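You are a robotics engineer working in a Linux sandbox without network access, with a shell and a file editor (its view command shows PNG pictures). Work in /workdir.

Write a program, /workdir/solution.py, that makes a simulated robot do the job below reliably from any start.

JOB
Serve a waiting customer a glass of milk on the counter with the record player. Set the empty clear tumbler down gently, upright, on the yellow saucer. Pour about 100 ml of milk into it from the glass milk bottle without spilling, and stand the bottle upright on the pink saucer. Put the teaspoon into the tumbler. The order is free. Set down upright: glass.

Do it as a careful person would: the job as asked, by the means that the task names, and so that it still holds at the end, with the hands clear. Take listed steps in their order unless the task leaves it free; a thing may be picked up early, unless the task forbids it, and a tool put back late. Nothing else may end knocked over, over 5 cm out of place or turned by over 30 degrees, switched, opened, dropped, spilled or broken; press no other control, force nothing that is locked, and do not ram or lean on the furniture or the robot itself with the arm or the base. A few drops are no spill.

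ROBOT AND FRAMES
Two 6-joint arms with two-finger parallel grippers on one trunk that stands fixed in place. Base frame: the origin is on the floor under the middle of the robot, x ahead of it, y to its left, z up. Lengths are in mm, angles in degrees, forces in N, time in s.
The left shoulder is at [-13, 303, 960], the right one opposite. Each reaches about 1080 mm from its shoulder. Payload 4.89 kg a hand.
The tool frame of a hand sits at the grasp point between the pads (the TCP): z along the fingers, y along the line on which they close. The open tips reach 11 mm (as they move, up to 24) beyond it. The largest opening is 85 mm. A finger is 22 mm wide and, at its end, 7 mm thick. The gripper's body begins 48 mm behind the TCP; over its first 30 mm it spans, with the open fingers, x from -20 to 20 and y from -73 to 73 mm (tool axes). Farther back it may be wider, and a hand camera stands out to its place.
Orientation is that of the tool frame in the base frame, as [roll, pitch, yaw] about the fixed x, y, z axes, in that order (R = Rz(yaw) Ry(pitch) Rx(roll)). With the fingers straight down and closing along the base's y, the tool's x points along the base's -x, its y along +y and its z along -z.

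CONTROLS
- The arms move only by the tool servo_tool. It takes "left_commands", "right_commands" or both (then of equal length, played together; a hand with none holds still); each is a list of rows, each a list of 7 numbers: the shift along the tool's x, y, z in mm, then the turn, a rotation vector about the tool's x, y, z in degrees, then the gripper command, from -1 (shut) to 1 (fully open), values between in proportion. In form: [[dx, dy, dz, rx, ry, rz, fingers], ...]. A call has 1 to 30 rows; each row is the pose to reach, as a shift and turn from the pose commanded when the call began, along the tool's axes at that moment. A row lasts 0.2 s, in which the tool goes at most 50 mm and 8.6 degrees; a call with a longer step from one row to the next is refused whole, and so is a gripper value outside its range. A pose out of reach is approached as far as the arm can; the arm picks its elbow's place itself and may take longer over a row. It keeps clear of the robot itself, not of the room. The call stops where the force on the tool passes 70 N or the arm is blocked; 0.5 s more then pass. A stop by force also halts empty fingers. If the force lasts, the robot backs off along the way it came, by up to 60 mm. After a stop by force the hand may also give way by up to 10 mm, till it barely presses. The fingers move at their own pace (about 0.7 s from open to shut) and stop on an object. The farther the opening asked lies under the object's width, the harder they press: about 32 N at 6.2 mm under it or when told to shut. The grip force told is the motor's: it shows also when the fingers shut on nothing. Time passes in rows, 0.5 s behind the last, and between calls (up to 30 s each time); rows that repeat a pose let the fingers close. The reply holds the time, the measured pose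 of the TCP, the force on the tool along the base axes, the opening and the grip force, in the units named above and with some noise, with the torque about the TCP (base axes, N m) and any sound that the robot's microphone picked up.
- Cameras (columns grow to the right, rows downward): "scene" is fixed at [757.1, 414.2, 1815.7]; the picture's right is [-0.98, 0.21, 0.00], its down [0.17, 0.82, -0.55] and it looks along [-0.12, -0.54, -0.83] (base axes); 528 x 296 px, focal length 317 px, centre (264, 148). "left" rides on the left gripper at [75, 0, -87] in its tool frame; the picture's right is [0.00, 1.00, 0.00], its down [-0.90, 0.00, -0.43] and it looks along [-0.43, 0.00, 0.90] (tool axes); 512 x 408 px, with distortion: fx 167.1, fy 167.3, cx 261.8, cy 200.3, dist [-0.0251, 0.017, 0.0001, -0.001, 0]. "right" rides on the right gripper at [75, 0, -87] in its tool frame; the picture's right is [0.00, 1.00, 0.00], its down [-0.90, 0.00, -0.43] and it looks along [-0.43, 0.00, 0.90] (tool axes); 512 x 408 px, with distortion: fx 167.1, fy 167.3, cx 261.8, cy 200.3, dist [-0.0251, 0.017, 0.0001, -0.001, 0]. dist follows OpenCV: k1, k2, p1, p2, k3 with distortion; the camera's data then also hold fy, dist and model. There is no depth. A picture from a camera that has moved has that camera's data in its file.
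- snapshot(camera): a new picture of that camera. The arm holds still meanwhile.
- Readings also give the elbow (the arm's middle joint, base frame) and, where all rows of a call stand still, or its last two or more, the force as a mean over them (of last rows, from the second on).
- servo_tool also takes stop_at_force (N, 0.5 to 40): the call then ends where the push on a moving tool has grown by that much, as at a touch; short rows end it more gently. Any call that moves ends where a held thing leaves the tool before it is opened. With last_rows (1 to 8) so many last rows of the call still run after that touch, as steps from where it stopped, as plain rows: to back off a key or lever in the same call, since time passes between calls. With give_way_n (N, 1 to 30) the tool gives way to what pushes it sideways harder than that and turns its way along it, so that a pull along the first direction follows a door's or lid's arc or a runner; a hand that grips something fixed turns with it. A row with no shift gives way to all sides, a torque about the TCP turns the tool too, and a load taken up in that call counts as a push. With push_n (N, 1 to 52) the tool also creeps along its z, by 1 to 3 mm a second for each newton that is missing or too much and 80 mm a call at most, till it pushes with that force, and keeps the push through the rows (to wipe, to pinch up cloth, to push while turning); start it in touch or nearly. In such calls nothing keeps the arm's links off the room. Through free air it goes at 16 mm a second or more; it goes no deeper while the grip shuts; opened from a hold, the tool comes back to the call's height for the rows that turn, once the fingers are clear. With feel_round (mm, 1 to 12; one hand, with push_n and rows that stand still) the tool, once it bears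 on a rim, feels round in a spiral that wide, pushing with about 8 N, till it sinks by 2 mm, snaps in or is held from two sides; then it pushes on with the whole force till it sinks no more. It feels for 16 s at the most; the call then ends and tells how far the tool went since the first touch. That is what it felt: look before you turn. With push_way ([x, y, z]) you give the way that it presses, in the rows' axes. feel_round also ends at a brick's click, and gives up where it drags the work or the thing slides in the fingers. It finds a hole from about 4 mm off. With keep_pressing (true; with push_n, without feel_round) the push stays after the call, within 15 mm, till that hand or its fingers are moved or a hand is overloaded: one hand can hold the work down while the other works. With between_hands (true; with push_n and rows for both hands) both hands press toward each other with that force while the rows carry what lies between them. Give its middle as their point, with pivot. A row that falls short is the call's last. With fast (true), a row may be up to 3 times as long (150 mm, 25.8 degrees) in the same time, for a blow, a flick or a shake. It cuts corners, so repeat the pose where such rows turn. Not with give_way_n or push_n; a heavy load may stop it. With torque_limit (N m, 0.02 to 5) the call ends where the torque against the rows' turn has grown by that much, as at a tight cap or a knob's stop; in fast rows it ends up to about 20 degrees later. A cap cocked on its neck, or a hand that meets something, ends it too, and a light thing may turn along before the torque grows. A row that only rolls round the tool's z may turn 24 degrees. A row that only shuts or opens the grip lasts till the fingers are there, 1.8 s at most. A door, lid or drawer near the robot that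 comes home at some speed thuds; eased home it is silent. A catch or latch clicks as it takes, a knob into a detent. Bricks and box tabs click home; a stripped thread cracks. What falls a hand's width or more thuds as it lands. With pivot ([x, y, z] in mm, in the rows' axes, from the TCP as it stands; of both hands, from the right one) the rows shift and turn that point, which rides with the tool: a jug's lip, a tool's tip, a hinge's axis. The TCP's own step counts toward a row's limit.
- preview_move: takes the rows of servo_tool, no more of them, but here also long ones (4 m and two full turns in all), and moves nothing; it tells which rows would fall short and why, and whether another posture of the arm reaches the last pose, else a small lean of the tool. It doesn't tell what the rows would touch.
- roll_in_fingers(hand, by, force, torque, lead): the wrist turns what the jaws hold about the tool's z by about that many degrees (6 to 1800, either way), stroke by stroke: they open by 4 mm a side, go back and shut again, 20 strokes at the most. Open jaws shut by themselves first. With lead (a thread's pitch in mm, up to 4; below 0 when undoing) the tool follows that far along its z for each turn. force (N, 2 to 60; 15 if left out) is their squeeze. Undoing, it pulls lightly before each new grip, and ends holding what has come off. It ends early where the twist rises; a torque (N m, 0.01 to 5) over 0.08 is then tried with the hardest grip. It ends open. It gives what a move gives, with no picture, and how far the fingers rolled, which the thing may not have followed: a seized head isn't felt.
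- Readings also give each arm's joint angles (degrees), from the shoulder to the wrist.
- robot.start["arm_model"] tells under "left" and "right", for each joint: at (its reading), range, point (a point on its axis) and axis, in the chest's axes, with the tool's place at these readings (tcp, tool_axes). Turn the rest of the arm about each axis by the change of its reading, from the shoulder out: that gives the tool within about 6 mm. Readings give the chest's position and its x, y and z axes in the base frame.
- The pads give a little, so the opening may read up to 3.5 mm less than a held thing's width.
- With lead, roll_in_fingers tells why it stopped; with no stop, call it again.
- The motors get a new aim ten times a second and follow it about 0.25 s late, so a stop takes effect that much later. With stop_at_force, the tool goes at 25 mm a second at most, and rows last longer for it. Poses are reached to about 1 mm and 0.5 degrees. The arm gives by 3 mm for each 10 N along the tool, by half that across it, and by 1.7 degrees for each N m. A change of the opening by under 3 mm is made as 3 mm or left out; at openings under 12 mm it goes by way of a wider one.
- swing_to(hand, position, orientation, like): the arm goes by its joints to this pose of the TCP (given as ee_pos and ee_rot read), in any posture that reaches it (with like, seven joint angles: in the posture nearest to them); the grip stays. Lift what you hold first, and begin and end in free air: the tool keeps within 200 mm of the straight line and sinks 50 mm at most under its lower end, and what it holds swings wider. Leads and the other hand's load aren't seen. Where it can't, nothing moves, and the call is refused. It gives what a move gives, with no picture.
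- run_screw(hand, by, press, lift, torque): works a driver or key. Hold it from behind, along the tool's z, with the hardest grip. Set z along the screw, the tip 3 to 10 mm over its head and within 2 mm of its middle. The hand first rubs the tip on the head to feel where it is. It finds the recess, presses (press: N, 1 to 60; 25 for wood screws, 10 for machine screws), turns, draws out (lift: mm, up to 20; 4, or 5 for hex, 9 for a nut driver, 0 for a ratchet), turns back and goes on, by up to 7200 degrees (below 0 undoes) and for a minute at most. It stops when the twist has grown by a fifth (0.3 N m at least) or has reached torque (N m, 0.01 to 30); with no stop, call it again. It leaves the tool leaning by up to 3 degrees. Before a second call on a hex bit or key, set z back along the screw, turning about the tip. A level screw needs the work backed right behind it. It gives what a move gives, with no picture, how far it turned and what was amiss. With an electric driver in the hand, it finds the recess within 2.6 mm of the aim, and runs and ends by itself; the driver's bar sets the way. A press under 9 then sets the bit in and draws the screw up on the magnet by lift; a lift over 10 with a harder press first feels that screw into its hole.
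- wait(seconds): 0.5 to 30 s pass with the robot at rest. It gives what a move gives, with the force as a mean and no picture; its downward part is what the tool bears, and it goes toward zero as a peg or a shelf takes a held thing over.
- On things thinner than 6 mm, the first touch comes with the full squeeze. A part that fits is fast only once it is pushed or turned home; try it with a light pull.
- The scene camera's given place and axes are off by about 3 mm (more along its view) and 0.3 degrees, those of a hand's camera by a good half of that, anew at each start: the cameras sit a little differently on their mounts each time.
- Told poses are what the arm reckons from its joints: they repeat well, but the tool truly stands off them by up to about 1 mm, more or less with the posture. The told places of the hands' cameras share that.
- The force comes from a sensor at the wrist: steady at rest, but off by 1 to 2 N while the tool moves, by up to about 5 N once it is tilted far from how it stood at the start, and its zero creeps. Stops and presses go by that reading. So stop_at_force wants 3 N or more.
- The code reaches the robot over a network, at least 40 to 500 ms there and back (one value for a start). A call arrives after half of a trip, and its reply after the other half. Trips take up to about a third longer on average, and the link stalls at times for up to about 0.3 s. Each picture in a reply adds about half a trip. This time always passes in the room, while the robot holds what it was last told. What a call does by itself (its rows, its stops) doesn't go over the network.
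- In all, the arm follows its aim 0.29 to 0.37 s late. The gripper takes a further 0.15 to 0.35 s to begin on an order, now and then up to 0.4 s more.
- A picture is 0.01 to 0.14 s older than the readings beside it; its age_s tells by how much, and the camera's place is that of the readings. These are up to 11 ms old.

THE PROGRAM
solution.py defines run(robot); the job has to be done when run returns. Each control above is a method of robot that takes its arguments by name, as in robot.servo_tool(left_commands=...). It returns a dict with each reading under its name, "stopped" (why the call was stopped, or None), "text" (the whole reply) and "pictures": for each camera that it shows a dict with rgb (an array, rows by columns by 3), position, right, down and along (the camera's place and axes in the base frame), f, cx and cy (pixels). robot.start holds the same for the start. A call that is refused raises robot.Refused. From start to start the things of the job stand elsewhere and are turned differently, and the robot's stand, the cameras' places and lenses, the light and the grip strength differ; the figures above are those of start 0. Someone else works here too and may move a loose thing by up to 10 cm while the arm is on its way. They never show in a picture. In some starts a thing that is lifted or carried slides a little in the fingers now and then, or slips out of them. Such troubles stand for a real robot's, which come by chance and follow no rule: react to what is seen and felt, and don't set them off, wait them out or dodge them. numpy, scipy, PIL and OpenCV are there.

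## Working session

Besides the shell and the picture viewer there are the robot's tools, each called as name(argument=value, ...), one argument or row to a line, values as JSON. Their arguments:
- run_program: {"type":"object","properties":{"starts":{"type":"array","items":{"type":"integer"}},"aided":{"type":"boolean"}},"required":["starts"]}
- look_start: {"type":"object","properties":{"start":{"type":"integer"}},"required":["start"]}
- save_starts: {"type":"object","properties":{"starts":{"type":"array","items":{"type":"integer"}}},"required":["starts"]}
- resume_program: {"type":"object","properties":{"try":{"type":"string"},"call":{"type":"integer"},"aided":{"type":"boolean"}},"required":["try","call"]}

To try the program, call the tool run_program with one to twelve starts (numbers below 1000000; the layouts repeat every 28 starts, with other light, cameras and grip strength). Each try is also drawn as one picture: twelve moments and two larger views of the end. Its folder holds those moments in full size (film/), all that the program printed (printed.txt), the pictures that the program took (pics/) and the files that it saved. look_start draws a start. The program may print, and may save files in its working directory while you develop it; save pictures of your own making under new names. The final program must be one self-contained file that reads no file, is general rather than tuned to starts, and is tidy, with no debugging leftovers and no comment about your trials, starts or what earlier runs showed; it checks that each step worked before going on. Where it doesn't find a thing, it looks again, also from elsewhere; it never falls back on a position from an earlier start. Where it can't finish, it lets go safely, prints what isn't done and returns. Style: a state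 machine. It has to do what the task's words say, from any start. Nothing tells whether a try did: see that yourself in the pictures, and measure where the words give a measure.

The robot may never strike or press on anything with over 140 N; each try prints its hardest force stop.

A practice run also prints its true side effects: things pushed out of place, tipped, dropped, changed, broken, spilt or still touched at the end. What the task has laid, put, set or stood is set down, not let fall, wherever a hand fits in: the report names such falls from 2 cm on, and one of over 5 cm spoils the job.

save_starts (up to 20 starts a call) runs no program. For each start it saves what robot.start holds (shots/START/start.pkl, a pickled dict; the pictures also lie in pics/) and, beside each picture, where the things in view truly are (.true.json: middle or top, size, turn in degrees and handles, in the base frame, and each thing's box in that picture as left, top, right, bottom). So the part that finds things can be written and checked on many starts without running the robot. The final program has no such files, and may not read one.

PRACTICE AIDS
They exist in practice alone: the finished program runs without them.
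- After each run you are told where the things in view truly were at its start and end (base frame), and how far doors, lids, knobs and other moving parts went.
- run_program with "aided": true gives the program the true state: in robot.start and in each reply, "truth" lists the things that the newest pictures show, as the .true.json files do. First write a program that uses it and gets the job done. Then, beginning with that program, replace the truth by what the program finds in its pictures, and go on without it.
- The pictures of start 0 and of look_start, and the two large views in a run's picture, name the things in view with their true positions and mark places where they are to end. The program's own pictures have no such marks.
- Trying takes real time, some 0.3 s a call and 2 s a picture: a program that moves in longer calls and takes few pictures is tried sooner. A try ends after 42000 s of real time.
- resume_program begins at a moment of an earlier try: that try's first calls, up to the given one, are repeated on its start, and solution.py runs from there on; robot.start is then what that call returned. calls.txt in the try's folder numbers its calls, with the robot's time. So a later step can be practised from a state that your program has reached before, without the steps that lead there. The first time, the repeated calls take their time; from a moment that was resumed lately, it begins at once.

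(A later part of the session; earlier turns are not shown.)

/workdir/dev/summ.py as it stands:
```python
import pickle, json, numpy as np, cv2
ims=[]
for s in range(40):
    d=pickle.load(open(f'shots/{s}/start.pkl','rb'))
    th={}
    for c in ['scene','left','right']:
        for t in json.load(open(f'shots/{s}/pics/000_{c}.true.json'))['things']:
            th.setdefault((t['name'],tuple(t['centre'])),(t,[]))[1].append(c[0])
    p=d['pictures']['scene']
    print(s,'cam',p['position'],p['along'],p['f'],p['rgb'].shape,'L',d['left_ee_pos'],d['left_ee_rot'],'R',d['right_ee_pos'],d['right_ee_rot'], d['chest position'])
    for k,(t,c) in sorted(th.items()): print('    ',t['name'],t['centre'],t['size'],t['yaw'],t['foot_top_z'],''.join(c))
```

```bash
cd /workdir; sed -i "s/t\['size'\],t\['yaw'\],t\['foot_top_z'\]/t.get('size'),t.get('yaw'),t.get('foot_top_z'),{a:b for a,b in t.items() if a not in ('name','centre','size','yaw','foot_top_z','box','tilt')}/" dev/summ.py; python3 dev/summ.py
```

```text
0 cam [ 757.1  414.2 1815.7] [-0.1153 -0.5399 -0.8338] 316.7 (296, 528, 3) L [382.8, 63.1, 1261.6] [180.0, 0.0, 180.0] R [399.7, -255.4, 1285.9] [180.0, 0.0, -180.0] [-0.1, 0.1, 959.9]
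     glass [1003.0, -235.0, 945.0] [72.0, 70.0, 90.0] -122.0 [900.0, 990.0] {} slr
     milk bottle [776.0, -144.0, 987.0] [80.0, 78.0, 175.0] -19.0 [900.0, 1075.0] {} slr
     saucer [632.0, -45.0, 907.0] [120.0, 120.0, 14.0] -163.0 [900.0, 914.0] {} slr
     saucer [686.0, 123.0, 907.0] [120.0, 120.0, 14.0] -108.0 [900.0, 914.0] {} slr
     teaspoon [612.0, -281.0, 907.0] [140.0, 29.0, 14.0] 109.0 [900.0, 914.0] {'handles': [[619.0, -299.0, 907.0]]} slr
1 cam [ 397.8  628.3 1570. ] [ 0.3091 -0.7811 -0.5425] 320.9 (296, 528, 3) L [373.7, 107.0, 1277.5] [180.0, -0.1, -179.8] R [447.2, -338.2, 1264.2] [179.9, 0.1, -179.9] [0.0, 0.0, 960.0]
     glass [969.0, -247.0, 945.0] [72.0, 70.0, 90.0] 11.0 [900.0, 990.0] {} slr
     milk bottle [1084.0, -249.0, 987.0] [80.0, 78.0, 175.0] 19.0 [900.0, 1075.0] {} slr
     record player power switch [723.0, -365.0, 975.0] None None None {'handles': [[720.0, -365.0, 982.0]], 'moves': 'turns', 'axis': [0.0, 1.0, 0.0], 'pivot': [730.0, -365.0, 960.0], 'now': -0.0, 'shut_open': [0.0, 50.0]} slr
     saucer [660.0, 142.0, 907.0] [120.0, 120.0, 14.0] 118.0 [900.0, 914.0] {} slr
     saucer [757.0, -69.0, 907.0] [120.0, 120.0, 14.0] 24.0 [900.0, 914.0] {} slr
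     silk scarf [578.0, -764.0, 1204.0] None None None {'corners': [[652.0, -747.0, 1057.0], [508.0, -748.0, 1273.0], [504.0, -786.0, 1122.0], [647.0, -785.0, 1276.0]], 'top_z': 1332.0, 'own_corners': [[504.0, -786.0, 1122.0], [644.0, -785.0, 1120.0], [652.0, -747.0, 1057.0], [512.0, -748.0, 1055.0]], 'lies_open': 0.15} slr
     teaspoon [672.0, -195.0, 907.0] [140.0, 29.0, 14.0] 8.0 [900.0, 914.0] {'handles': [[653.0, -198.0, 907.0]]} slr
2 cam [ 332.2 -765.5 1554.4] [ 0.4513  0.7096 -0.5411] 357.6 (296, 528, 3) L [363.0, 134.7, 1311.4] [-179.9, 0.0, 179.7] R [400.9, -254.1, 1272.6] [180.0, 0.1, 179.9] [0.0, -0.1, 960.0]
     glass [896.0, -142.0, 945.0] [72.0, 70.0, 90.0] 31.0 [900.0, 990.0] {} slr
     milk bottle [1020.0, -88.0, 987.0] [80.0, 78.0, 175.0] -105.0 [900.0, 1075.0] {} slr
     saucer [693.0, -89.0, 907.0] [120.0, 120.0, 14.0] -105.0 [900.0, 914.0] {} slr
     saucer [710.0, 129.0, 907.0] [120.0, 120.0, 14.0] -171.0 [900.0, 914.0] {} slr
     teaspoon [670.0, -274.0, 907.0] [140.0, 29.0, 14.0] 72.0 [900.0, 914.0] {'handles': [[664.0, -292.0, 907.0]]} slr
3 cam [ 624.8  516.6 1770.4] [ 0.0739 -0.6782 -0.7312] 323.4 (296, 528, 3) L [376.1, 95.7, 1253.6] [180.0, 0.0, -180.0] R [463.2, -315.9, 1224.5] [180.0, 0.0, -180.0] [-0.1, 0.1, 960.2]
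     glass [945.0, -298.0, 945.0] [72.0, 70.0, 90.0] 4.0 [900.0, 990.0] {} slr
     milk bottle [1091.0, -190.0, 988.0] [80.0, 78.0, 175.0] 144.0 [900.0, 1076.0] {} slr
     record player power switch [723.0, -415.0, 975.0] None None None {'handles': [[720.0, -415.0, 982.0]], 'moves': 'turns', 'axis': [0.0, 1.0, 0.0], 'pivot': [730.0, -415.0, 960.0], 'now': -0.0, 'shut_open': [0.0, 50.0]} slr
     saucer [629.0, 86.0, 907.0] [120.0, 120.0, 14.0] -108.0 [900.0, 914.0] {} slr
     saucer [644.0, -83.0, 907.0] [120.0, 120.0, 14.0] 157.0 [900.0, 914.0] {} slr
     teaspoon [749.0, -292.0, 907.0] [140.0, 29.0, 14.0] -91.0 [900.0, 914.0] {'handles': [[749.0, -273.0, 907.0]]} slr
4 cam [ 609.2  700.  2025.1] [ 0.1257 -0.6183 -0.7759] 406.6 (296, 528, 3) L [464.5, 95.5, 1201.4] [-179.9, 0.1, -180.0] R [520.9, -314.9, 1224.3] [-179.9, 0.0, 180.0] [-0.2, -0.2, 959.9]
     glass [883.0, -137.0, 945.0] [72.0, 70.0, 90.0] 98.0 [900.0, 990.0] {} slr
     milk bottle [1070.0, -128.0, 987.0] [80.0, 78.0, 175.0] -14.0 [900.0, 1075.0] {} slr
     record player power switch [773.0, -365.0, 975.0] None None None {'handles': [[770.0, -365.0, 982.0]], 'moves': 'turns', 'axis': [0.0, 1.0, 0.0], 'pivot': [780.0, -365.0, 960.0], 'now': -0.0, 'shut_open': [0.0, 50.0]} slr
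     saucer [694.0, -143.0, 907.0] [120.0, 120.0, 14.0] 17.0 [900.0, 914.0] {} slr
     saucer [706.0, 111.0, 907.0] [120.0, 120.0, 14.0] -88.0 [900.0, 914.0] {} slr
     teaspoon [646.0, -424.0, 907.0] [140.0, 29.0, 14.0] 78.0 [900.0, 914.0] {'handles': [[642.0, -443.0, 907.0]]} slr
5 cam [ 747.3 -710.6 1801.4] [-0.1243  0.6355 -0.762 ] 384.4 (296, 528, 3) L [384.0, 57.1, 1258.6] [180.0, 0.0, -180.0] R [364.3, -303.8, 1304.7] [-180.0, 0.0, 179.7] [-0.0, 0.1, 960.2]
     glass [927.0, -257.0, 945.0] [72.0, 70.0, 90.0] -113.0 [900.0, 990.0] {} slr
     milk bottle [1066.0, -266.0, 987.0] [80.0, 78.0, 175.0] 32.0 [900.0, 1075.0] {} slr
     saucer [656.0, 120.0, 907.0] [120.0, 120.0, 14.0] 25.0 [900.0, 914.0] {} slr
     saucer [723.0, -167.0, 907.0] [120.0, 120.0, 14.0] 58.0 [900.0, 914.0] {} slr
     teaspoon [614.0, -323.0, 907.0] [140.0, 29.0, 14.0] -21.0 [900.0, 914.0] {'handles': [[596.0, -316.0, 907.0]]} slr
6 cam [ 556.2  763.4 1596.6] [ 0.0804 -0.8296 -0.5525] 367.5 (296, 528, 3) L [364.4, 132.8, 1292.7] [-180.0, 0.0, 180.0] R [349.0, -169.5, 1303.0] [179.9, 0.0, 179.9] [-0.3, 0.1, 960.1]
     glass [809.0, -121.0, 945.0] [72.0, 70.0, 90.0] 38.0 [900.0, 990.0] {} slr
     milk bottle [1048.0, -139.0, 987.0] [80.0, 78.0, 175.0] 141.0 [900.0, 1075.0] {} slr
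     saucer [647.0, 157.0, 907.0] [120.0, 120.0, 14.0] 73.0 [900.0, 914.0] {} slr
     saucer [680.0, 0.0, 907.0] [120.0, 120.0, 14.0] 0.0 [900.0, 914.0] {} slr
     teaspoon [701.0, -142.0, 907.0] [140.0, 29.0, 14.0] -119.0 [900.0, 914.0] {'handles': [[710.0, -125.0, 907.0]]} slr
7 cam [ 571.8  475.2 1860.3] [ 0.0542 -0.5773 -0.8147] 313.5 (296, 528, 3) L [381.6, 71.6, 1284.0] [180.0, 0.0, -180.0] R [315.4, -225.0, 1331.4] [179.9, 0.1, -180.0] [-0.1, -0.0, 960.0]
     glass [867.0, -261.0, 945.0] [72.0, 70.0, 90.0] 142.0 [900.0, 990.0] {} slr
     milk bottle [974.0, -139.0, 987.0] [80.0, 78.0, 175.0] 107.0 [900.0, 1075.0] {} slr
     saucer [654.0, 170.0, 907.0] [120.0, 120.0, 14.0] -10.0 [900.0, 914.0] {} slr
     saucer [802.0, -86.0, 907.0] [120.0, 120.0, 14.0] -144.0 [900.0, 914.0] {} slr
     teaspoon [635.0, -114.0, 907.0] [140.0, 29.0, 14.0] 124.0 [900.0, 914.0] {'handles': [[646.0, -130.0, 907.0]]} slr
8 cam [ 504.8  666.2 1587.1] [ 0.247  -0.7914 -0.5591] 332.9 (296, 528, 3) L [372.7, 106.7, 1301.8] [-180.0, 0.0, -180.0] R [485.2, -280.5, 1226.0] [179.9, 0.0, 180.0] [0.1, -0.1, 959.8]
     glass [766.0, -255.0, 945.0] [72.0, 70.0, 90.0] 47.0 [900.0, 990.0] {} slr
     milk bottle [1040.0, 6.0, 987.0] [80.0, 78.0, 175.0] -150.0 [900.0, 1075.0] {} slr
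     record player power switch [723.0, -365.0, 975.0] None None None {'handles': [[720.0, -365.0, 982.0]], 'moves': 'turns', 'axis': [0.0, 1.0, 0.0], 'pivot': [730.0, -365.0, 960.0], 'now': -0.0, 'shut_open': [0.0, 50.0]} slr
     saucer [652.0, 142.0, 907.0] [120.0, 120.0, 14.0] -167.0 [900.0, 914.0] {} slr
     saucer [786.0, -116.0, 907.0] [120.0, 120.0, 14.0] -165.0 [900.0, 914.0] {} slr
     teaspoon [637.0, -246.0, 907.0] [140.0, 29.0, 14.0] 133.0 [900.0, 914.0] {'handles': [[650.0, -260.0, 907.0]]} slr
9 cam [ 429.8  359.4 1761.7] [ 0.3348 -0.5014 -0.7978] 333.6 (296, 528, 3) L [386.3, 42.0, 1254.1] [-180.0, 0.0, 180.0] R [483.8, -281.7, 1229.6] [179.9, -0.1, 180.0] [0.1, 0.1, 960.0]
     glass [803.0, -158.0, 945.0] [72.0, 70.0, 90.0] 130.0 [900.0, 990.0] {} slr
     milk bottle [983.0, -171.0, 987.0] [80.0, 78.0, 175.0] 39.0 [900.0, 1075.0] {} slr
     record player power switch [723.0, -365.0, 975.0] None None None {'handles': [[720.0, -365.0, 982.0]], 'moves': 'turns', 'axis': [0.0, 1.0, 0.0], 'pivot': [730.0, -365.0, 960.0], 'now': -0.0, 'shut_open': [0.0, 50.0]} slr
     saucer [664.0, -168.0, 907.0] [120.0, 120.0, 14.0] 76.0 [900.0, 914.0] {} slr
     saucer [678.0, 101.0, 907.0] [120.0, 120.0, 14.0] 49.0 [900.0, 914.0] {} slr
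     teaspoon [629.0, -345.0, 907.0] [140.0, 29.0, 14.0] -91.0 [900.0, 914.0] {'handles': [[629.0, -326.0, 907.0]]} slr
10 cam [ 853.2  598.3 1629.1] [-0.2516 -0.723  -0.6434] 313.1 (296, 528, 3) L [371.6, 111.1, 1265.9] [180.0, 0.1, -180.0] R [398.5, -257.6, 1293.3] [-180.0, 0.0, -180.0] [-0.1, -0.0, 959.9]
     glass [855.0, -140.0, 945.0] [72.0, 70.0, 90.0] -96.0 [900.0, 990.0] {} slr
     milk bottle [975.0, -179.0, 987.0] [80.0, 78.0, 175.0] -122.0 [900.0, 1075.0] {} slr
     saucer [662.0, 130.0, 907.0] [120.0, 120.0, 14.0] -120.0 [900.0, 914.0] {} slr
     saucer [676.0, -72.0, 907.0] [120.0, 120.0, 14.0] -70.0 [900.0, 914.0] {} slr
     teaspoon [623.0, -278.0, 907.0] [140.0, 29.0, 14.0] -66.0 [900.0, 914.0] {'handles': [[615.0, -260.0, 907.0]]} slr
11 cam [ 607.2 -667.2 1610.8] [ 0.1445  0.757  -0.6373] 376.6 (296, 528, 3) L [434.0, 192.3, 1229.4] [-179.9, 0.0, -179.8] R [427.2, -205.3, 1273.8] [179.9, -0.1, 179.8] [0.1, -0.1, 959.9]
     glass [998.0, -178.0, 945.0] [72.0, 70.0, 90.0] 23.0 [900.0, 990.0] {} slr
     milk bottle [847.0, -20.0, 987.0] [80.0, 78.0, 175.0] -34.0 [900.0, 1075.0] {} slr
     record player power switch [723.0, -315.0, 975.0] None None None {'handles': [[720.0, -315.0, 982.0]], 'moves': 'turns', 'axis': [0.0, 1.0, 0.0], 'pivot': [730.0, -315.0, 960.0], 'now': -0.0, 'shut_open': [0.0, 50.0]} slr
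     saucer [643.0, 216.0, 907.0] [120.0, 120.0, 14.0] 141.0 [900.0, 914.0] {} slr
     saucer [648.0, 14.0, 907.0] [120.0, 120.0, 14.0] -100.0 [900.0, 914.0] {} slr
     teaspoon [655.0, -139.0, 907.0] [140.0, 29.0, 14.0] 110.0 [900.0, 914.0] {'handles': [[662.0, -157.0, 907.0]]} slr
12 cam [ 758.2 -758.1 1762.2] [-0.0905  0.6354 -0.7669] 374.7 (296, 528, 3) L [465.8, 88.5, 1201.2] [-180.0, 0.0, -180.0] R [406.8, -385.5, 1256.0] [-180.0, 0.1, -180.0] [0.2, -0.1, 960.0]
     glass [777.0, -278.0, 945.0] [72.0, 70.0, 90.0] 68.0 [900.0, 990.0] {} slr
     milk bottle [1020.0, -202.0, 987.0] [80.0, 78.0, 175.0] -57.0 [900.0, 1075.0] {} slr
     saucer [668.0, -76.0, 907.0] [120.0, 120.0, 14.0] -90.0 [900.0, 914.0] {} slr
     saucer [806.0, -128.0, 907.0] [120.0, 120.0, 14.0] -91.0 [900.0, 914.0] {} slr
     teaspoon [670.0, -350.0, 907.0] [140.0, 29.0, 14.0] -73.0 [900.0, 914.0] {'handles': [[664.0, -331.0, 907.0]]} slr
13 cam [ 697.5  684.6 1562.5] [-0.0909 -0.8173 -0.569 ] 299.4 (296, 528, 3) L [374.0, 103.1, 1302.5] [-180.0, -0.1, 180.0] R [445.4, -338.8, 1281.4] [179.7, 0.0, -179.9] [0.1, 0.1, 960.0]
     glass [683.0, -265.0, 945.0] [72.0, 70.0, 90.0] 101.0 [900.0, 990.0] {} slr
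     milk bottle [932.0, -245.0, 987.0] [80.0, 78.0, 175.0] 119.0 [900.0, 1075.0] {} slr
     record player power switch [723.0, -365.0, 975.0] None None None {'handles': [[720.0, -365.0, 982.0]], 'moves': 'turns', 'axis': [0.0, 1.0, 0.0], 'pivot': [730.0, -365.0, 960.0], 'now': -0.0, 'shut_open': [0.0, 50.0]} slr
     saucer [699.0, 176.0, 907.0] [120.0, 120.0, 14.0] 5.0 [900.0, 914.0] {} slr
     saucer [733.0, -80.0, 907.0] [120.0, 120.0, 14.0] -105.0 [900.0, 914.0] {} slr
     teaspoon [581.0, -117.0, 907.0] [140.0, 29.0, 14.0] -84.0 [900.0, 914.0] {'handles': [[579.0, -98.0, 907.0]]} slr
14 cam [ 581.4 -625.5 1681. ] [ 0.0764  0.6675 -0.7407] 346.5 (296, 528, 3) L [371.1, 114.9, 1285.8] [-179.9, 0.1, -180.0] R [355.9, -154.2, 1276.0] [179.8, 0.0, -180.0] [-0.0, -0.1, 959.9]
     glass [935.0, -111.0, 945.0] [72.0, 70.0, 90.0] 88.0 [900.0, 990.0] {} slr
     milk bottle [828.0, -79.0, 987.0] [80.0, 78.0, 175.0] 171.0 [900.0, 1075.0] {} slr
     saucer [630.0, 145.0, 907.0] [120.0, 120.0, 14.0] 26.0 [900.0, 914.0] {} slr
     saucer [640.0, -49.0, 907.0] [120.0, 120.0, 14.0] -29.0 [900.0, 914.0] {} slr
     teaspoon [681.0, -266.0, 907.0] [140.0, 29.0, 14.0] 168.0 [900.0, 914.0] {'handles': [[700.0, -270.0, 907.0]]} slr
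15 cam [ 767.6  402.8 1790.9] [-0.2021 -0.5255 -0.8265] 276.5 (296, 528, 3) L [372.9, 108.1, 1246.9] [180.0, 0.0, -180.0] R [446.3, -338.9, 1275.1] [180.0, 0.0, -180.0] [-0.1, -0.1, 960.0]
     glass [829.0, -266.0, 945.0] [72.0, 70.0, 90.0] 166.0 [900.0, 990.0] {} slr
     milk bottle [810.0, -119.0, 987.0] [80.0, 78.0, 175.0] -15.0 [900.0, 1075.0] {} slr
     record player power switch [723.0, -365.0, 975.0] None None None {'handles': [[720.0, -365.0, 982.0]], 'moves': 'turns', 'axis': [0.0, 1.0, 0.0], 'pivot': [730.0, -365.0, 960.0], 'now': -0.0, 'shut_open': [0.0, 50.0]} slr
     saucer [633.0, -13.0, 907.0] [120.0, 120.0, 14.0] 174.0 [900.0, 914.0] {} slr
     saucer [637.0, 152.0, 907.0] [120.0, 120.0, 14.0] -39.0 [900.0, 914.0] {} slr
     silk scarf [578.0, -764.0, 1204.0] None None None {'corners': [[652.0, -747.0, 1057.0], [508.0, -748.0, 1273.0], [504.0, -786.0, 1122.0], [647.0, -785.0, 1276.0]], 'top_z': 1332.0, 'own_corners': [[504.0, -786.0, 1122.0], [644.0, -785.0, 1120.0], [652.0, -747.0, 1057.0], [512.0, -748.0, 1055.0]], 'lies_open': 0.15} slr
     teaspoon [686.0, -226.0, 907.0] [140.0, 29.0, 14.0] -104.0 [900.0, 914.0] {'handles': [[691.0, -207.0, 907.0]]} slr
16 cam [ 554.3  600.7 1626.6] [ 0.1132 -0.7896 -0.603 ] 317.3 (296, 528, 3) L [385.8, 40.9, 1258.9] [180.0, 0.0, 180.0] R [471.8, -303.3, 1264.9] [-179.8, 0.1, 179.9] [-0.1, 0.0, 960.1]
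     glass [938.0, -303.0, 945.0] [72.0, 70.0, 90.0] -85.0 [900.0, 990.0] {} slr
     milk bottle [1049.0, -312.0, 987.0] [80.0, 78.0, 175.0] -168.0 [900.0, 1075.0] {} slr
     record player power switch [723.0, -415.0, 975.0] None None None {'handles': [[720.0, -415.0, 982.0]], 'moves': 'turns', 'axis': [0.0, 1.0, 0.0], 'pivot': [730.0, -415.0, 960.0], 'now': -0.0, 'shut_open': [0.0, 50.0]} slr
     saucer [637.0, 83.0, 907.0] [120.0, 120.0, 14.0] 127.0 [900.0, 914.0] {} slr
     saucer [718.0, -148.0, 907.0] [120.0, 120.0, 14.0] -91.0 [900.0, 914.0] {} slr
     teaspoon [596.0, -246.0, 907.0] [140.0, 29.0, 14.0] 111.0 [900.0, 914.0] {'handles': [[603.0, -264.0, 907.0]]} slr
17 cam [ 197.  -759.7 1578. ] [ 0.4125  0.6832 -0.6026] 305.0 (296, 528, 3) L [370.7, 113.6, 1287.1] [180.0, 0.0, -179.9] R [371.7, -294.3, 1329.8] [-180.0, 0.0, -180.0] [0.0, -0.2, 960.0]
     glass [836.0, -192.0, 945.0] [72.0, 70.0, 90.0] 14.0 [900.0, 990.0] {} slr
     milk bottle [991.0, -20.0, 987.0] [80.0, 78.0, 175.0] -24.0 [900.0, 1075.0] {} slr
     saucer [653.0, 109.0, 907.0] [120.0, 120.0, 14.0] -33.0 [900.0, 914.0] {} slr
     saucer [670.0, -95.0, 907.0] [120.0, 120.0, 14.0] 89.0 [900.0, 914.0] {} slr
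     teaspoon [615.0, -437.0, 907.0] [140.0, 29.0, 14.0] 118.0 [900.0, 914.0] {'handles': [[624.0, -454.0, 907.0]]} slr
18 cam [ 283.   727.3 1945.2] [ 0.3343 -0.6263 -0.7043] 406.6 (296, 528, 3) L [375.1, 98.1, 1294.4] [-179.9, 0.0, -180.0] R [452.2, -330.9, 1257.9] [180.0, 0.0, 180.0] [0.1, -0.0, 960.1]
     glass [1039.0, -231.0, 945.0] [72.0, 70.0, 90.0] -174.0 [900.0, 990.0] {} slr
     milk bottle [930.0, -103.0, 987.0] [80.0, 78.0, 175.0] -27.0 [900.0, 1075.0] {} slr
     record player power switch [723.0, -365.0, 975.0] None None None {'handles': [[720.0, -365.0, 982.0]], 'moves': 'turns', 'axis': [0.0, 1.0, 0.0], 'pivot': [730.0, -365.0, 960.0], 'now': -0.0, 'shut_open': [0.0, 50.0]} slr
     saucer [647.0, 128.0, 907.0] [120.0, 120.0, 14.0] 148.0 [900.0, 914.0] {} slr
     saucer [754.0, -91.0, 907.0] [120.0, 120.0, 14.0] 94.0 [900.0, 914.0] {} slr
< truncated lines 126-156 >
...20.0, 120.0, 14.0] -26.0 [900.0, 914.0] {} slr
     saucer [775.0, -282.0, 907.0] [120.0, 120.0, 14.0] 167.0 [900.0, 914.0] {} slr
     teaspoon [614.0, -405.0, 907.0] [140.0, 29.0, 14.0] -66.0 [900.0, 914.0] {'handles': [[606.0, -387.0, 907.0]]} slr
23 cam [ 374.2  515.  1643.2] [ 0.3856 -0.647  -0.6578] 318.4 (296, 528, 3) L [377.8, 87.1, 1249.0] [-179.9, 0.0, -180.0] R [466.7, -310.5, 1263.9] [180.0, 0.0, -180.0] [0.0, -0.0, 959.9]
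     glass [793.0, -165.0, 945.0] [72.0, 70.0, 90.0] 77.0 [900.0, 990.0] {} slr
     milk bottle [968.0, -37.0, 987.0] [80.0, 78.0, 175.0] -175.0 [900.0, 1075.0] {} slr
     record player power switch [723.0, -315.0, 975.0] None None None {'handles': [[720.0, -315.0, 982.0]], 'moves': 'turns', 'axis': [0.0, 1.0, 0.0], 'pivot': [730.0, -315.0, 960.0], 'now': -0.0, 'shut_open': [0.0, 50.0]} slr
     saucer [613.0, -28.0, 907.0] [120.0, 120.0, 14.0] -84.0 [900.0, 914.0] {} slr
     saucer [644.0, 147.0, 907.0] [120.0, 120.0, 14.0] -111.0 [900.0, 914.0] {} slr
     silk scarf [578.0, -714.0, 1204.0] None None None {'corners': [[652.0, -697.0, 1057.0], [508.0, -698.0, 1273.0], [504.0, -736.0, 1122.0], [647.0, -735.0, 1276.0]], 'top_z': 1332.0, 'own_corners': [[504.0, -736.0, 1122.0], [644.0, -735.0, 1120.0], [652.0, -697.0, 1057.0], [512.0, -698.0, 1055.0]], 'lies_open': 0.15} slr
     teaspoon [619.0, -239.0, 907.0] [140.0, 29.0, 14.0] -69.0 [900.0, 914.0] {'handles': [[612.0, -221.0, 907.0]]} slr
24 cam [ 472.2  554.2 1627.2] [ 0.2138 -0.749  -0.6271] 331.8 (296, 528, 3) L [375.8, 97.5, 1240.0] [-179.9, 0.0, -180.0] R [383.7, -278.4, 1329.7] [180.0, -0.1, -179.9] [0.1, -0.1, 960.0]
     glass [730.0, -227.0, 945.0] [72.0, 70.0, 90.0] 62.0 [900.0, 990.0] {} slr
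     milk bottle [957.0, -135.0, 987.0] [80.0, 78.0, 175.0] -21.0 [900.0, 1075.0] {} slr
     saucer [625.0, 99.0, 907.0] [120.0, 120.0, 14.0] -89.0 [900.0, 914.0] {} slr
     saucer [640.0, -92.0, 907.0] [120.0, 120.0, 14.0] -174.0 [900.0, 914.0] {} slr
     teaspoon [633.0, -370.0, 907.0] [140.0, 29.0, 14.0] -80.0 [900.0, 914.0] {'handles': [[630.0, -351.0, 907.0]]} slr
25 cam [ 322.8 -685.1 1621.3] [ 0.3796  0.657  -0.6513] 367.0 (296, 528, 3) L [378.3, 85.7, 1253.0] [-180.0, -0.1, 180.0] R [333.0, -199.7, 1309.0] [179.9, 0.1, 179.8] [-0.1, -0.2, 959.9]
     glass [765.0, -236.0, 945.0] [72.0, 70.0, 90.0] -81.0 [900.0, 990.0] {} slr
     milk bottle [1000.0, -107.0, 987.0] [80.0, 78.0, 175.0] 48.0 [900.0, 1075.0] {} slr
     saucer [647.0, 136.0, 907.0] [120.0, 120.0, 14.0] 79.0 [900.0, 914.0] {} slr
     saucer [695.0, -32.0, 907.0] [120.0, 120.0, 14.0] -13.0 [900.0, 914.0] {} slr
     teaspoon [615.0, -265.0, 907.0] [140.0, 29.0, 14.0] -76.0 [900.0, 914.0] {'handles': [[610.0, -246.0, 907.0]]} slr
26 cam [ 102.3 -529.9 1568.3] [ 0.6748  0.4954 -0.547 ] 339.9 (296, 528, 3) L [379.6, 78.6, 1283.8] [-179.9, 0.0, 180.0] R [345.6, -175.9, 1322.3] [179.9, 0.1, -180.0] [0.0, 0.0, 960.1]
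     glass [923.0, -102.0, 945.0] [72.0, 70.0, 90.0] 89.0 [900.0, 990.0] {} slr
     milk bottle [1030.0, -131.0, 987.0] [80.0, 78.0, 175.0] 7.0 [900.0, 1075.0] {} slr
     saucer [705.0, -113.0, 907.0] [120.0, 120.0, 14.0] -144.0 [900.0, 914.0] {} slr
     saucer [709.0, 96.0, 907.0] [120.0, 120.0, 14.0] 118.0 [900.0, 914.0] {} slr
     teaspoon [665.0, -326.0, 907.0] [140.0, 29.0, 14.0] 174.0 [900.0, 914.0] {'handles': [[684.0, -328.0, 907.0]]} slr
27 cam [ 464.  -671.5 1746.4] [ 0.2199  0.6245 -0.7494] 341.7 (296, 528, 3) L [528.0, 188.4, 1201.0] [180.0, 0.0, 180.0] R [322.5, -215.2, 1329.9] [-180.0, 0.0, -180.0] [-0.0, 0.0, 960.0]
     glass [877.0, -183.0, 945.0] [72.0, 70.0, 90.0] -137.0 [900.0, 990.0] {} slr
     milk bottle [1018.0, -100.0, 987.0] [80.0, 78.0, 175.0] -168.0 [900.0, 1075.0] {} slr
     saucer [668.0, 180.0, 907.0] [120.0, 120.0, 14.0] 94.0 [900.0, 914.0] {} slr
     saucer [730.0, -1.0, 907.0] [120.0, 120.0, 14.0] -96.0 [900.0, 914.0] {} slr
     teaspoon [639.0, -294.0, 907.0] [140.0, 29.0, 14.0] -92.0 [900.0, 914.0] {'handles': [[640.0, -275.0, 907.0]]} slr
     wine tap [935.0, 70.0, 1242.0] None None None {'handles': [[935.0, 70.0, 1250.0]], 'moves': 'turns', 'axis': [0.0, -1.0, 0.0], 'pivot': [935.0, 70.0, 1160.0], 'now': 0.0, 'shut_open': [0.0, 55.0]} slr
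28 cam [ 507.8 -580.4 1822.9] [ 0.2086  0.5053 -0.8373] 353.4 (296, 528, 3) L [376.5, 96.5, 1257.6] [180.0, 0.0, 180.0] R [378.5, -285.5, 1306.6] [180.0, -0.1, -180.0] [-0.1, -0.1, 960.0]
     glass [1003.0, -235.0, 945.0] [72.0, 70.0, 90.0] -122.0 [900.0, 990.0] {} slr
     milk bottle [776.0, -144.0, 987.0] [80.0, 78.0, 175.0] -19.0 [900.0, 1075.0] {} slr
     saucer [632.0, -45.0, 907.0] [120.0, 120.0, 14.0] -163.0 [900.0, 914.0] {} slr
     saucer [686.0, 123.0, 907.0] [120.0, 120.0, 14.0] -108.0 [900.0, 914.0] {} slr
     teaspoon [612.0, -281.0, 907.0] [140.0, 29.0, 14.0] 109.0 [900.0, 914.0] {'handles': [[619.0, -299.0, 907.0]]} slr
29 cam [ 310.   583.5 1546.9] [ 0.4505 -0.722  -0.5252] 314.6 (296, 528, 3) L [382.6, 64.5, 1295.3] [180.0, 0.0, -180.0] R [418.1, -224.5, 1279.1] [-180.0, 0.2, 179.9] [-0.2, -0.0, 959.9]
     glass [969.0, -247.0, 945.0] [72.0, 70.0, 90.0] 11.0 [900.0, 990.0] {} slr
     milk bottle [1084.0, -249.0, 987.0] [80.0, 78.0, 175.0] 19.0 [900.0, 1075.0] {} slr
     saucer [660.0, 142.0, 907.0] [120.0, 120.0, 14.0] 118.0 [900.0, 914.0] {} slr
     saucer [757.0, -69.0, 907.0] [120.0, 120.0, 14.0] 24.0 [900.0, 914.0] {} slr
     teaspoon [672.0, -195.0, 907.0] [140.0, 29.0, 14.0] 8.0 [900.0, 914.0] {'handles': [[653.0, -198.0, 907.0]]} slr
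30 cam [ 684.8  646.3 1603.9] [-0.0465 -0.7867 -0.6156] 336.9 (296, 528, 3) L [373.5, 106.6, 1250.2] [-180.0, 0.0, -179.9] R [345.7, -176.7, 1300.8] [179.9, 0.0, -180.0] [-0.0, 0.1, 960.1]
     glass [896.0, -142.0, 945.0] [72.0, 70.0, 90.0] 31.0 [900.0, 990.0] {} slr
     milk bottle [1020.0, -88.0, 987.0] [80.0, 78.0, 175.0] -105.0 [900.0, 1075.0] {} slr
     saucer [693.0, -89.0, 907.0] [120.0, 120.0, 14.0] -105.0 [900.0, 914.0] {} slr
     saucer [710.0, 129.0, 907.0] [120.0, 120.0, 14.0] -171.0 [900.0, 914.0] {} slr
     teaspoon [670.0, -274.0, 907.0] [140.0, 29.0, 14.0] 72.0 [900.0, 914.0] {'handles': [[664.0, -292.0, 907.0]]} slr
31 cam [ 639.8  475.8 1813.6] [ 0.0311 -0.633  -0.7736] 327.2 (296, 528, 3) L [384.6, 50.3, 1293.7] [-180.0, 0.0, -180.0] R [464.5, -313.8, 1269.1] [-180.0, 0.0, -180.0] [-0.1, 0.0, 960.0]
     glass [945.0, -298.0, 945.0] [72.0, 70.0, 90.0] 4.0 [900.0, 990.0] {} slr
     milk bottle [1091.0, -190.0, 988.0] [80.0, 78.0, 175.0] 144.0 [900.0, 1076.0] {} slr
     record player power switch [723.0, -415.0, 975.0] None None None {'handles': [[720.0, -415.0, 982.0]], 'moves': 'turns', 'axis': [0.0, 1.0, 0.0], 'pivot': [730.0, -415.0, 960.0], 'now': -0.0, 'shut_open': [0.0, 50.0]} slr
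     saucer [629.0, 86.0, 907.0] [120.0, 120.0, 14.0] -108.0 [900.0, 914.0] {} slr
     saucer [644.0, -83.0, 907.0] [120.0, 120.0, 14.0] 157.0 [900.0, 914.0] {} slr
     teaspoon [749.0, -292.0, 907.0] [140.0, 29.0, 14.0] -91.0 [900.0, 914.0] {'handles': [[749.0, -273.0, 907.0]]} slr
32 cam [ 551.5  628.3 1600.9] [ 0.0765 -0.7985 -0.5972] 349.3 (296, 528, 3) L [371.5, 109.6, 1297.8] [-179.9, 0.1, 179.9] R [463.0, -316.2, 1241.2] [-180.0, 0.0, 180.0] [-0.0, 0.0, 959.8]
     glass [883.0, -137.0, 945.0] [72.0, 70.0, 90.0] 98.0 [900.0, 990.0] {} slr
     milk bottle [1070.0, -128.0, 987.0] [80.0, 78.0, 175.0] -14.0 [900.0, 1075.0] {} slr
     record player power switch [773.0, -365.0, 975.0] None None None {'handles': [[770.0, -365.0, 982.0]], 'moves': 'turns', 'axis': [0.0, 1.0, 0.0], 'pivot': [780.0, -365.0, 960.0], 'now': -0.0, 'shut_open': [0.0, 50.0]} slr
     saucer [694.0, -143.0, 907.0] [120.0, 120.0, 14.0] 17.0 [900.0, 914.0] {} slr
     saucer [706.0, 111.0, 907.0] [120.0, 120.0, 14.0] -88.0 [900.0, 914.0] {} slr
     teaspoon [646.0, -424.0, 907.0] [140.0, 29.0, 14.0] 78.0 [900.0, 914.0] {'handles': [[642.0, -443.0, 907.0]]} slr
33 cam [ 557.6  508.8 1764.8] [ 0.1553 -0.6566 -0.7381] 315.9 (296, 528, 3) L [382.6, 65.5, 1231.0] [180.0, 0.0, 180.0] R [447.3, -401.6, 1281.7] [-179.9, 0.1, 180.0] [-0.0, 0.2, 960.0]
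     glass [927.0, -257.0, 945.0] [72.0, 70.0, 90.0] -113.0 [900.0, 990.0] {} slr
     milk bottle [1066.0, -266.0, 987.0] [80.0, 78.0, 175.0] 32.0 [900.0, 1075.0] {} slr
     record player power switch [723.0, -365.0, 975.0] None None None {'handles': [[720.0, -365.0, 982.0]], 'moves': 'turns', 'axis': [0.0, 1.0, 0.0], 'pivot': [730.0, -365.0, 960.0], 'now': -0.0, 'shut_open': [0.0, 50.0]} slr
     saucer [656.0, 120.0, 907.0] [120.0, 120.0, 14.0] 25.0 [900.0, 914.0] {} slr
     saucer [723.0, -167.0, 907.0] [120.0, 120.0, 14.0] 58.0 [900.0, 914.0] {} slr
     silk scarf [578.0, -764.0, 1204.0] None None None {'corners': [[652.0, -747.0, 1057.0], [508.0, -748.0, 1273.0], [504.0, -786.0, 1122.0], [647.0, -785.0, 1276.0]], 'top_z': 1332.0, 'own_corners': [[504.0, -786.0, 1122.0], [644.0, -785.0, 1120.0], [652.0, -747.0, 1057.0], [512.0, -748.0, 1055.0]], 'lies_open': 0.15} slr
     teaspoon [614.0, -323.0, 907.0] [140.0, 29.0, 14.0] -21.0 [900.0, 914.0] {'handles': [[596.0, -316.0, 907.0]]} slr
34 cam [ 539.8  533.8 1820.4] [ 0.1727 -0.5935 -0.7861] 373.8 (296, 528, 3) L [367.6, 123.1, 1267.0] [-180.0, 0.1, 180.0] R [355.2, -156.2, 1286.5] [179.8, 0.0, -180.0] [0.1, -0.1, 960.1]
     glass [809.0, -121.0, 945.0] [72.0, 70.0, 90.0] 38.0 [900.0, 990.0] {} slr
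     milk bottle [1048.0, -139.0, 987.0] [80.0, 78.0, 175.0] 141.0 [900.0, 1075.0] {} slr
     saucer [647.0, 157.0, 907.0] [120.0, 120.0, 14.0] 73.0 [900.0, 914.0] {} slr
     saucer [680.0, 0.0, 907.0] [120.0, 120.0, 14.0] 0.0 [900.0, 914.0] {} slr
     teaspoon [701.0, -142.0, 907.0] [140.0, 29.0, 14.0] -119.0 [900.0, 914.0] {'handles': [[710.0, -125.0, 907.0]]} slr
35 cam [ 361.9  578.1 1586.1] [ 0.3807 -0.7216 -0.5783] 304.4 (296, 528, 3) L [372.5, 109.1, 1309.5] [-180.0, 0.0, 180.0] R [539.6, -386.9, 1225.9] [-179.8, 0.0, -180.0] [-0.0, 0.0, 959.9]
     glass [867.0, -261.0, 945.0] [72.0, 70.0, 90.0] 142.0 [900.0, 990.0] {} slr
     milk bottle [974.0, -139.0, 987.0] [80.0, 78.0, 175.0] 107.0 [900.0, 1075.0] {} slr
     record platter [880.0, -510.0, 970.0] None None None {'moves': 'turns', 'axis': [0.0, 0.0, -1.0], 'pivot': [880.0, -510.0, 960.0], 'now': -0.0, 'shut_open': [0.0, 360.0]} slr
     record player power switch [723.0, -365.0, 975.0] None None None {'handles': [[720.0, -365.0, 982.0]], 'moves': 'turns', 'axis': [0.0, 1.0, 0.0], 'pivot': [730.0, -365.0, 960.0], 'now': -0.0, 'shut_open': [0.0, 50.0]} slr
     record speed dial [688.0, -660.0, 936.0] None None None {'handles': [[680.0, -660.0, 936.0]], 'moves': 'turns', 'axis': [1.0, 0.0, 0.0], 'pivot': [700.0, -660.0, 936.0], 'now': 0.0, 'shut_open': [0.0, 90.0]} slr
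     saucer [654.0, 170.0, 907.0] [120.0, 120.0, 14.0] -10.0 [900.0, 914.0] {} slr
     saucer [802.0, -86.0, 907.0] [120.0, 120.0, 14.0] -144.0 [900.0, 914.0] {} slr
     silk scarf [578.0, -764.0, 1204.0] None None None {'corners': [[652.0, -747.0, 1057.0], [508.0, -748.0, 1273.0], [504.0, -786.0, 1122.0], [647.0, -785.0, 1276.0]], 'top_z': 1332.0, 'own_corners': [[504.0, -786.0, 1122.0], [644.0, -785.0, 1120.0], [652.0, -747.0, 1057.0], [512.0, -748.0, 1055.0]], 'lies_open': 0.15} slr
     teaspoon [635.0, -114.0, 907.0] [140.0, 29.0, 14.0] 124.0 [900.0, 914.0] {'handles': [[646.0, -130.0, 907.0]]} slr
36 cam [ 828.2  673.4 1605.3] [-0.1397 -0.7983 -0.5858] 326.8 (296, 528, 3) L [450.0, 149.3, 1201.0] [-180.0, 0.1, 179.9] R [464.8, -313.1, 1253.5] [-180.0, 0.0, -180.0] [-0.0, 0.1, 959.9]
     glass [766.0, -255.0, 945.0] [72.0, 70.0, 90.0] 47.0 [900.0, 990.0] {} slr
     milk bottle [1040.0, 6.0, 987.0] [80.0, 78.0, 175.0] -150.0 [900.0, 1075.0] {} slr
     record player power switch [723.0, -365.0, 975.0] None None None {'handles': [[720.0, -365.0, 982.0]], 'moves': 'turns', 'axis': [0.0, 1.0, 0.0], 'pivot': [730.0, -365.0, 960.0], 'now': -0.0, 'shut_open': [0.0, 50.0]} slr
     saucer [652.0, 142.0, 907.0] [120.0, 120.0, 14.0] -167.0 [900.0, 914.0] {} slr
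     saucer [786.0, -116.0, 907.0] [120.0, 120.0, 14.0] -165.0 [900.0, 914.0] {} slr
     teaspoon [637.0, -246.0, 907.0] [140.0, 29.0, 14.0] 133.0 [900.0, 914.0] {'handles': [[650.0, -260.0, 907.0]]} slr
     wine tap [885.0, 70.0, 1242.0] None None None {'handles': [[885.0, 70.0, 1250.0]], 'moves': 'turns', 'axis': [0.0, -1.0, 0.0], 'pivot': [885.0, 70.0, 1160.0], 'now': 0.0, 'shut_open': [0.0, 55.0]} slr
37 cam [ 593.9  597.5 1564.3] [ 0.0683 -0.8013 -0.5943] 318.6 (296, 528, 3) L [379.7, 77.2, 1228.8] [-180.0, 0.1, 179.9] R [394.8, -263.8, 1291.5] [-179.9, 0.0, 180.0] [0.2, 0.0, 960.1]
     glass [803.0, -158.0, 945.0] [72.0, 70.0, 90.0] 130.0 [900.0, 990.0] {} slr
     milk bottle [983.0, -171.0, 987.0] [80.0, 78.0, 175.0] 39.0 [900.0, 1075.0] {} slr
     saucer [664.0, -168.0, 907.0] [120.0, 120.0, 14.0] 76.0 [900.0, 914.0] {} slr
     saucer [678.0, 101.0, 907.0] [120.0, 120.0, 14.0] 49.0 [900.0, 914.0] {} slr
     teaspoon [629.0, -345.0, 907.0] [140.0, 29.0, 14.0] -91.0 [900.0, 914.0] {'handles': [[629.0, -326.0, 907.0]]} slr
38 cam [ 758.4 -564.5 1806.6] [-0.0955  0.5441 -0.8336] 359.0 (296, 528, 3) L [465.6, 89.8, 1201.1] [-179.9, 0.0, 180.0] R [417.9, -225.3, 1268.9] [-179.9, 0.0, -179.9] [-0.1, -0.1, 959.9]
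     glass [855.0, -140.0, 945.0] [72.0, 70.0, 90.0] -96.0 [900.0, 990.0] {} slr
     milk bottle [975.0, -179.0, 987.0] [80.0, 78.0, 175.0] -122.0 [900.0, 1075.0] {} slr
     record player power switch [723.0, -365.0, 975.0] None None None {'handles': [[720.0, -365.0, 982.0]], 'moves': 'turns', 'axis': [0.0, 1.0, 0.0], 'pivot': [730.0, -365.0, 960.0], 'now': -0.0, 'shut_open': [0.0, 50.0]} slr
     saucer [662.0, 130.0, 907.0] [120.0, 120.0, 14.0] -120.0 [900.0, 914.0] {} slr
     saucer [676.0, -72.0, 907.0] [120.0, 120.0, 14.0] -70.0 [900.0, 914.0] {} slr
     teaspoon [623.0, -278.0, 907.0] [140.0, 29.0, 14.0] -66.0 [900.0, 914.0] {'handles': [[615.0, -260.0, 907.0]]} slr
     wine tap [885.0, 70.0, 1242.0] None None None {'handles': [[885.0, 70.0, 1250.0]], 'moves': 'turns', 'axis': [0.0, -1.0, 0.0], 'pivot': [885.0, 70.0, 1160.0], 'now': 0.0, 'shut_open': [0.0, 55.0]} slr
39 cam [ 491.  -634.7 1663.4] [ 0.2702  0.6856 -0.676 ] 389.2 (296, 528, 3) L [441.7, 171.3, 1236.5] [179.8, 0.0, 180.0] R [359.2, -146.0, 1324.6] [179.8, 0.0, -180.0] [0.0, -0.0, 959.9]
     glass [998.0, -178.0, 945.0] [72.0, 70.0, 90.0] 23.0 [900.0, 990.0] {} slr
     milk bottle [847.0, -20.0, 987.0] [80.0, 78.0, 175.0] -34.0 [900.0, 1075.0] {} slr
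     saucer [643.0, 216.0, 907.0] [120.0, 120.0, 14.0] 141.0 [900.0, 914.0] {} slr
     saucer [648.0, 14.0, 907.0] [120.0, 120.0, 14.0] -100.0 [900.0, 914.0] {} slr
     teaspoon [655.0, -139.0, 907.0] [140.0, 29.0, 14.0] 110.0 [900.0, 914.0] {'handles': [[662.0, -157.0, 907.0]]} slr
     wine tap [885.0, 120.0, 1242.0] None None None {'handles': [[885.0, 120.0, 1250.0]], 'moves': 'turns', 'axis': [0.0, -1.0, 0.0], 'pivot': [885.0, 120.0, 1160.0], 'now': 0.0, 'shut_open': [0.0, 55.0]} slr
```

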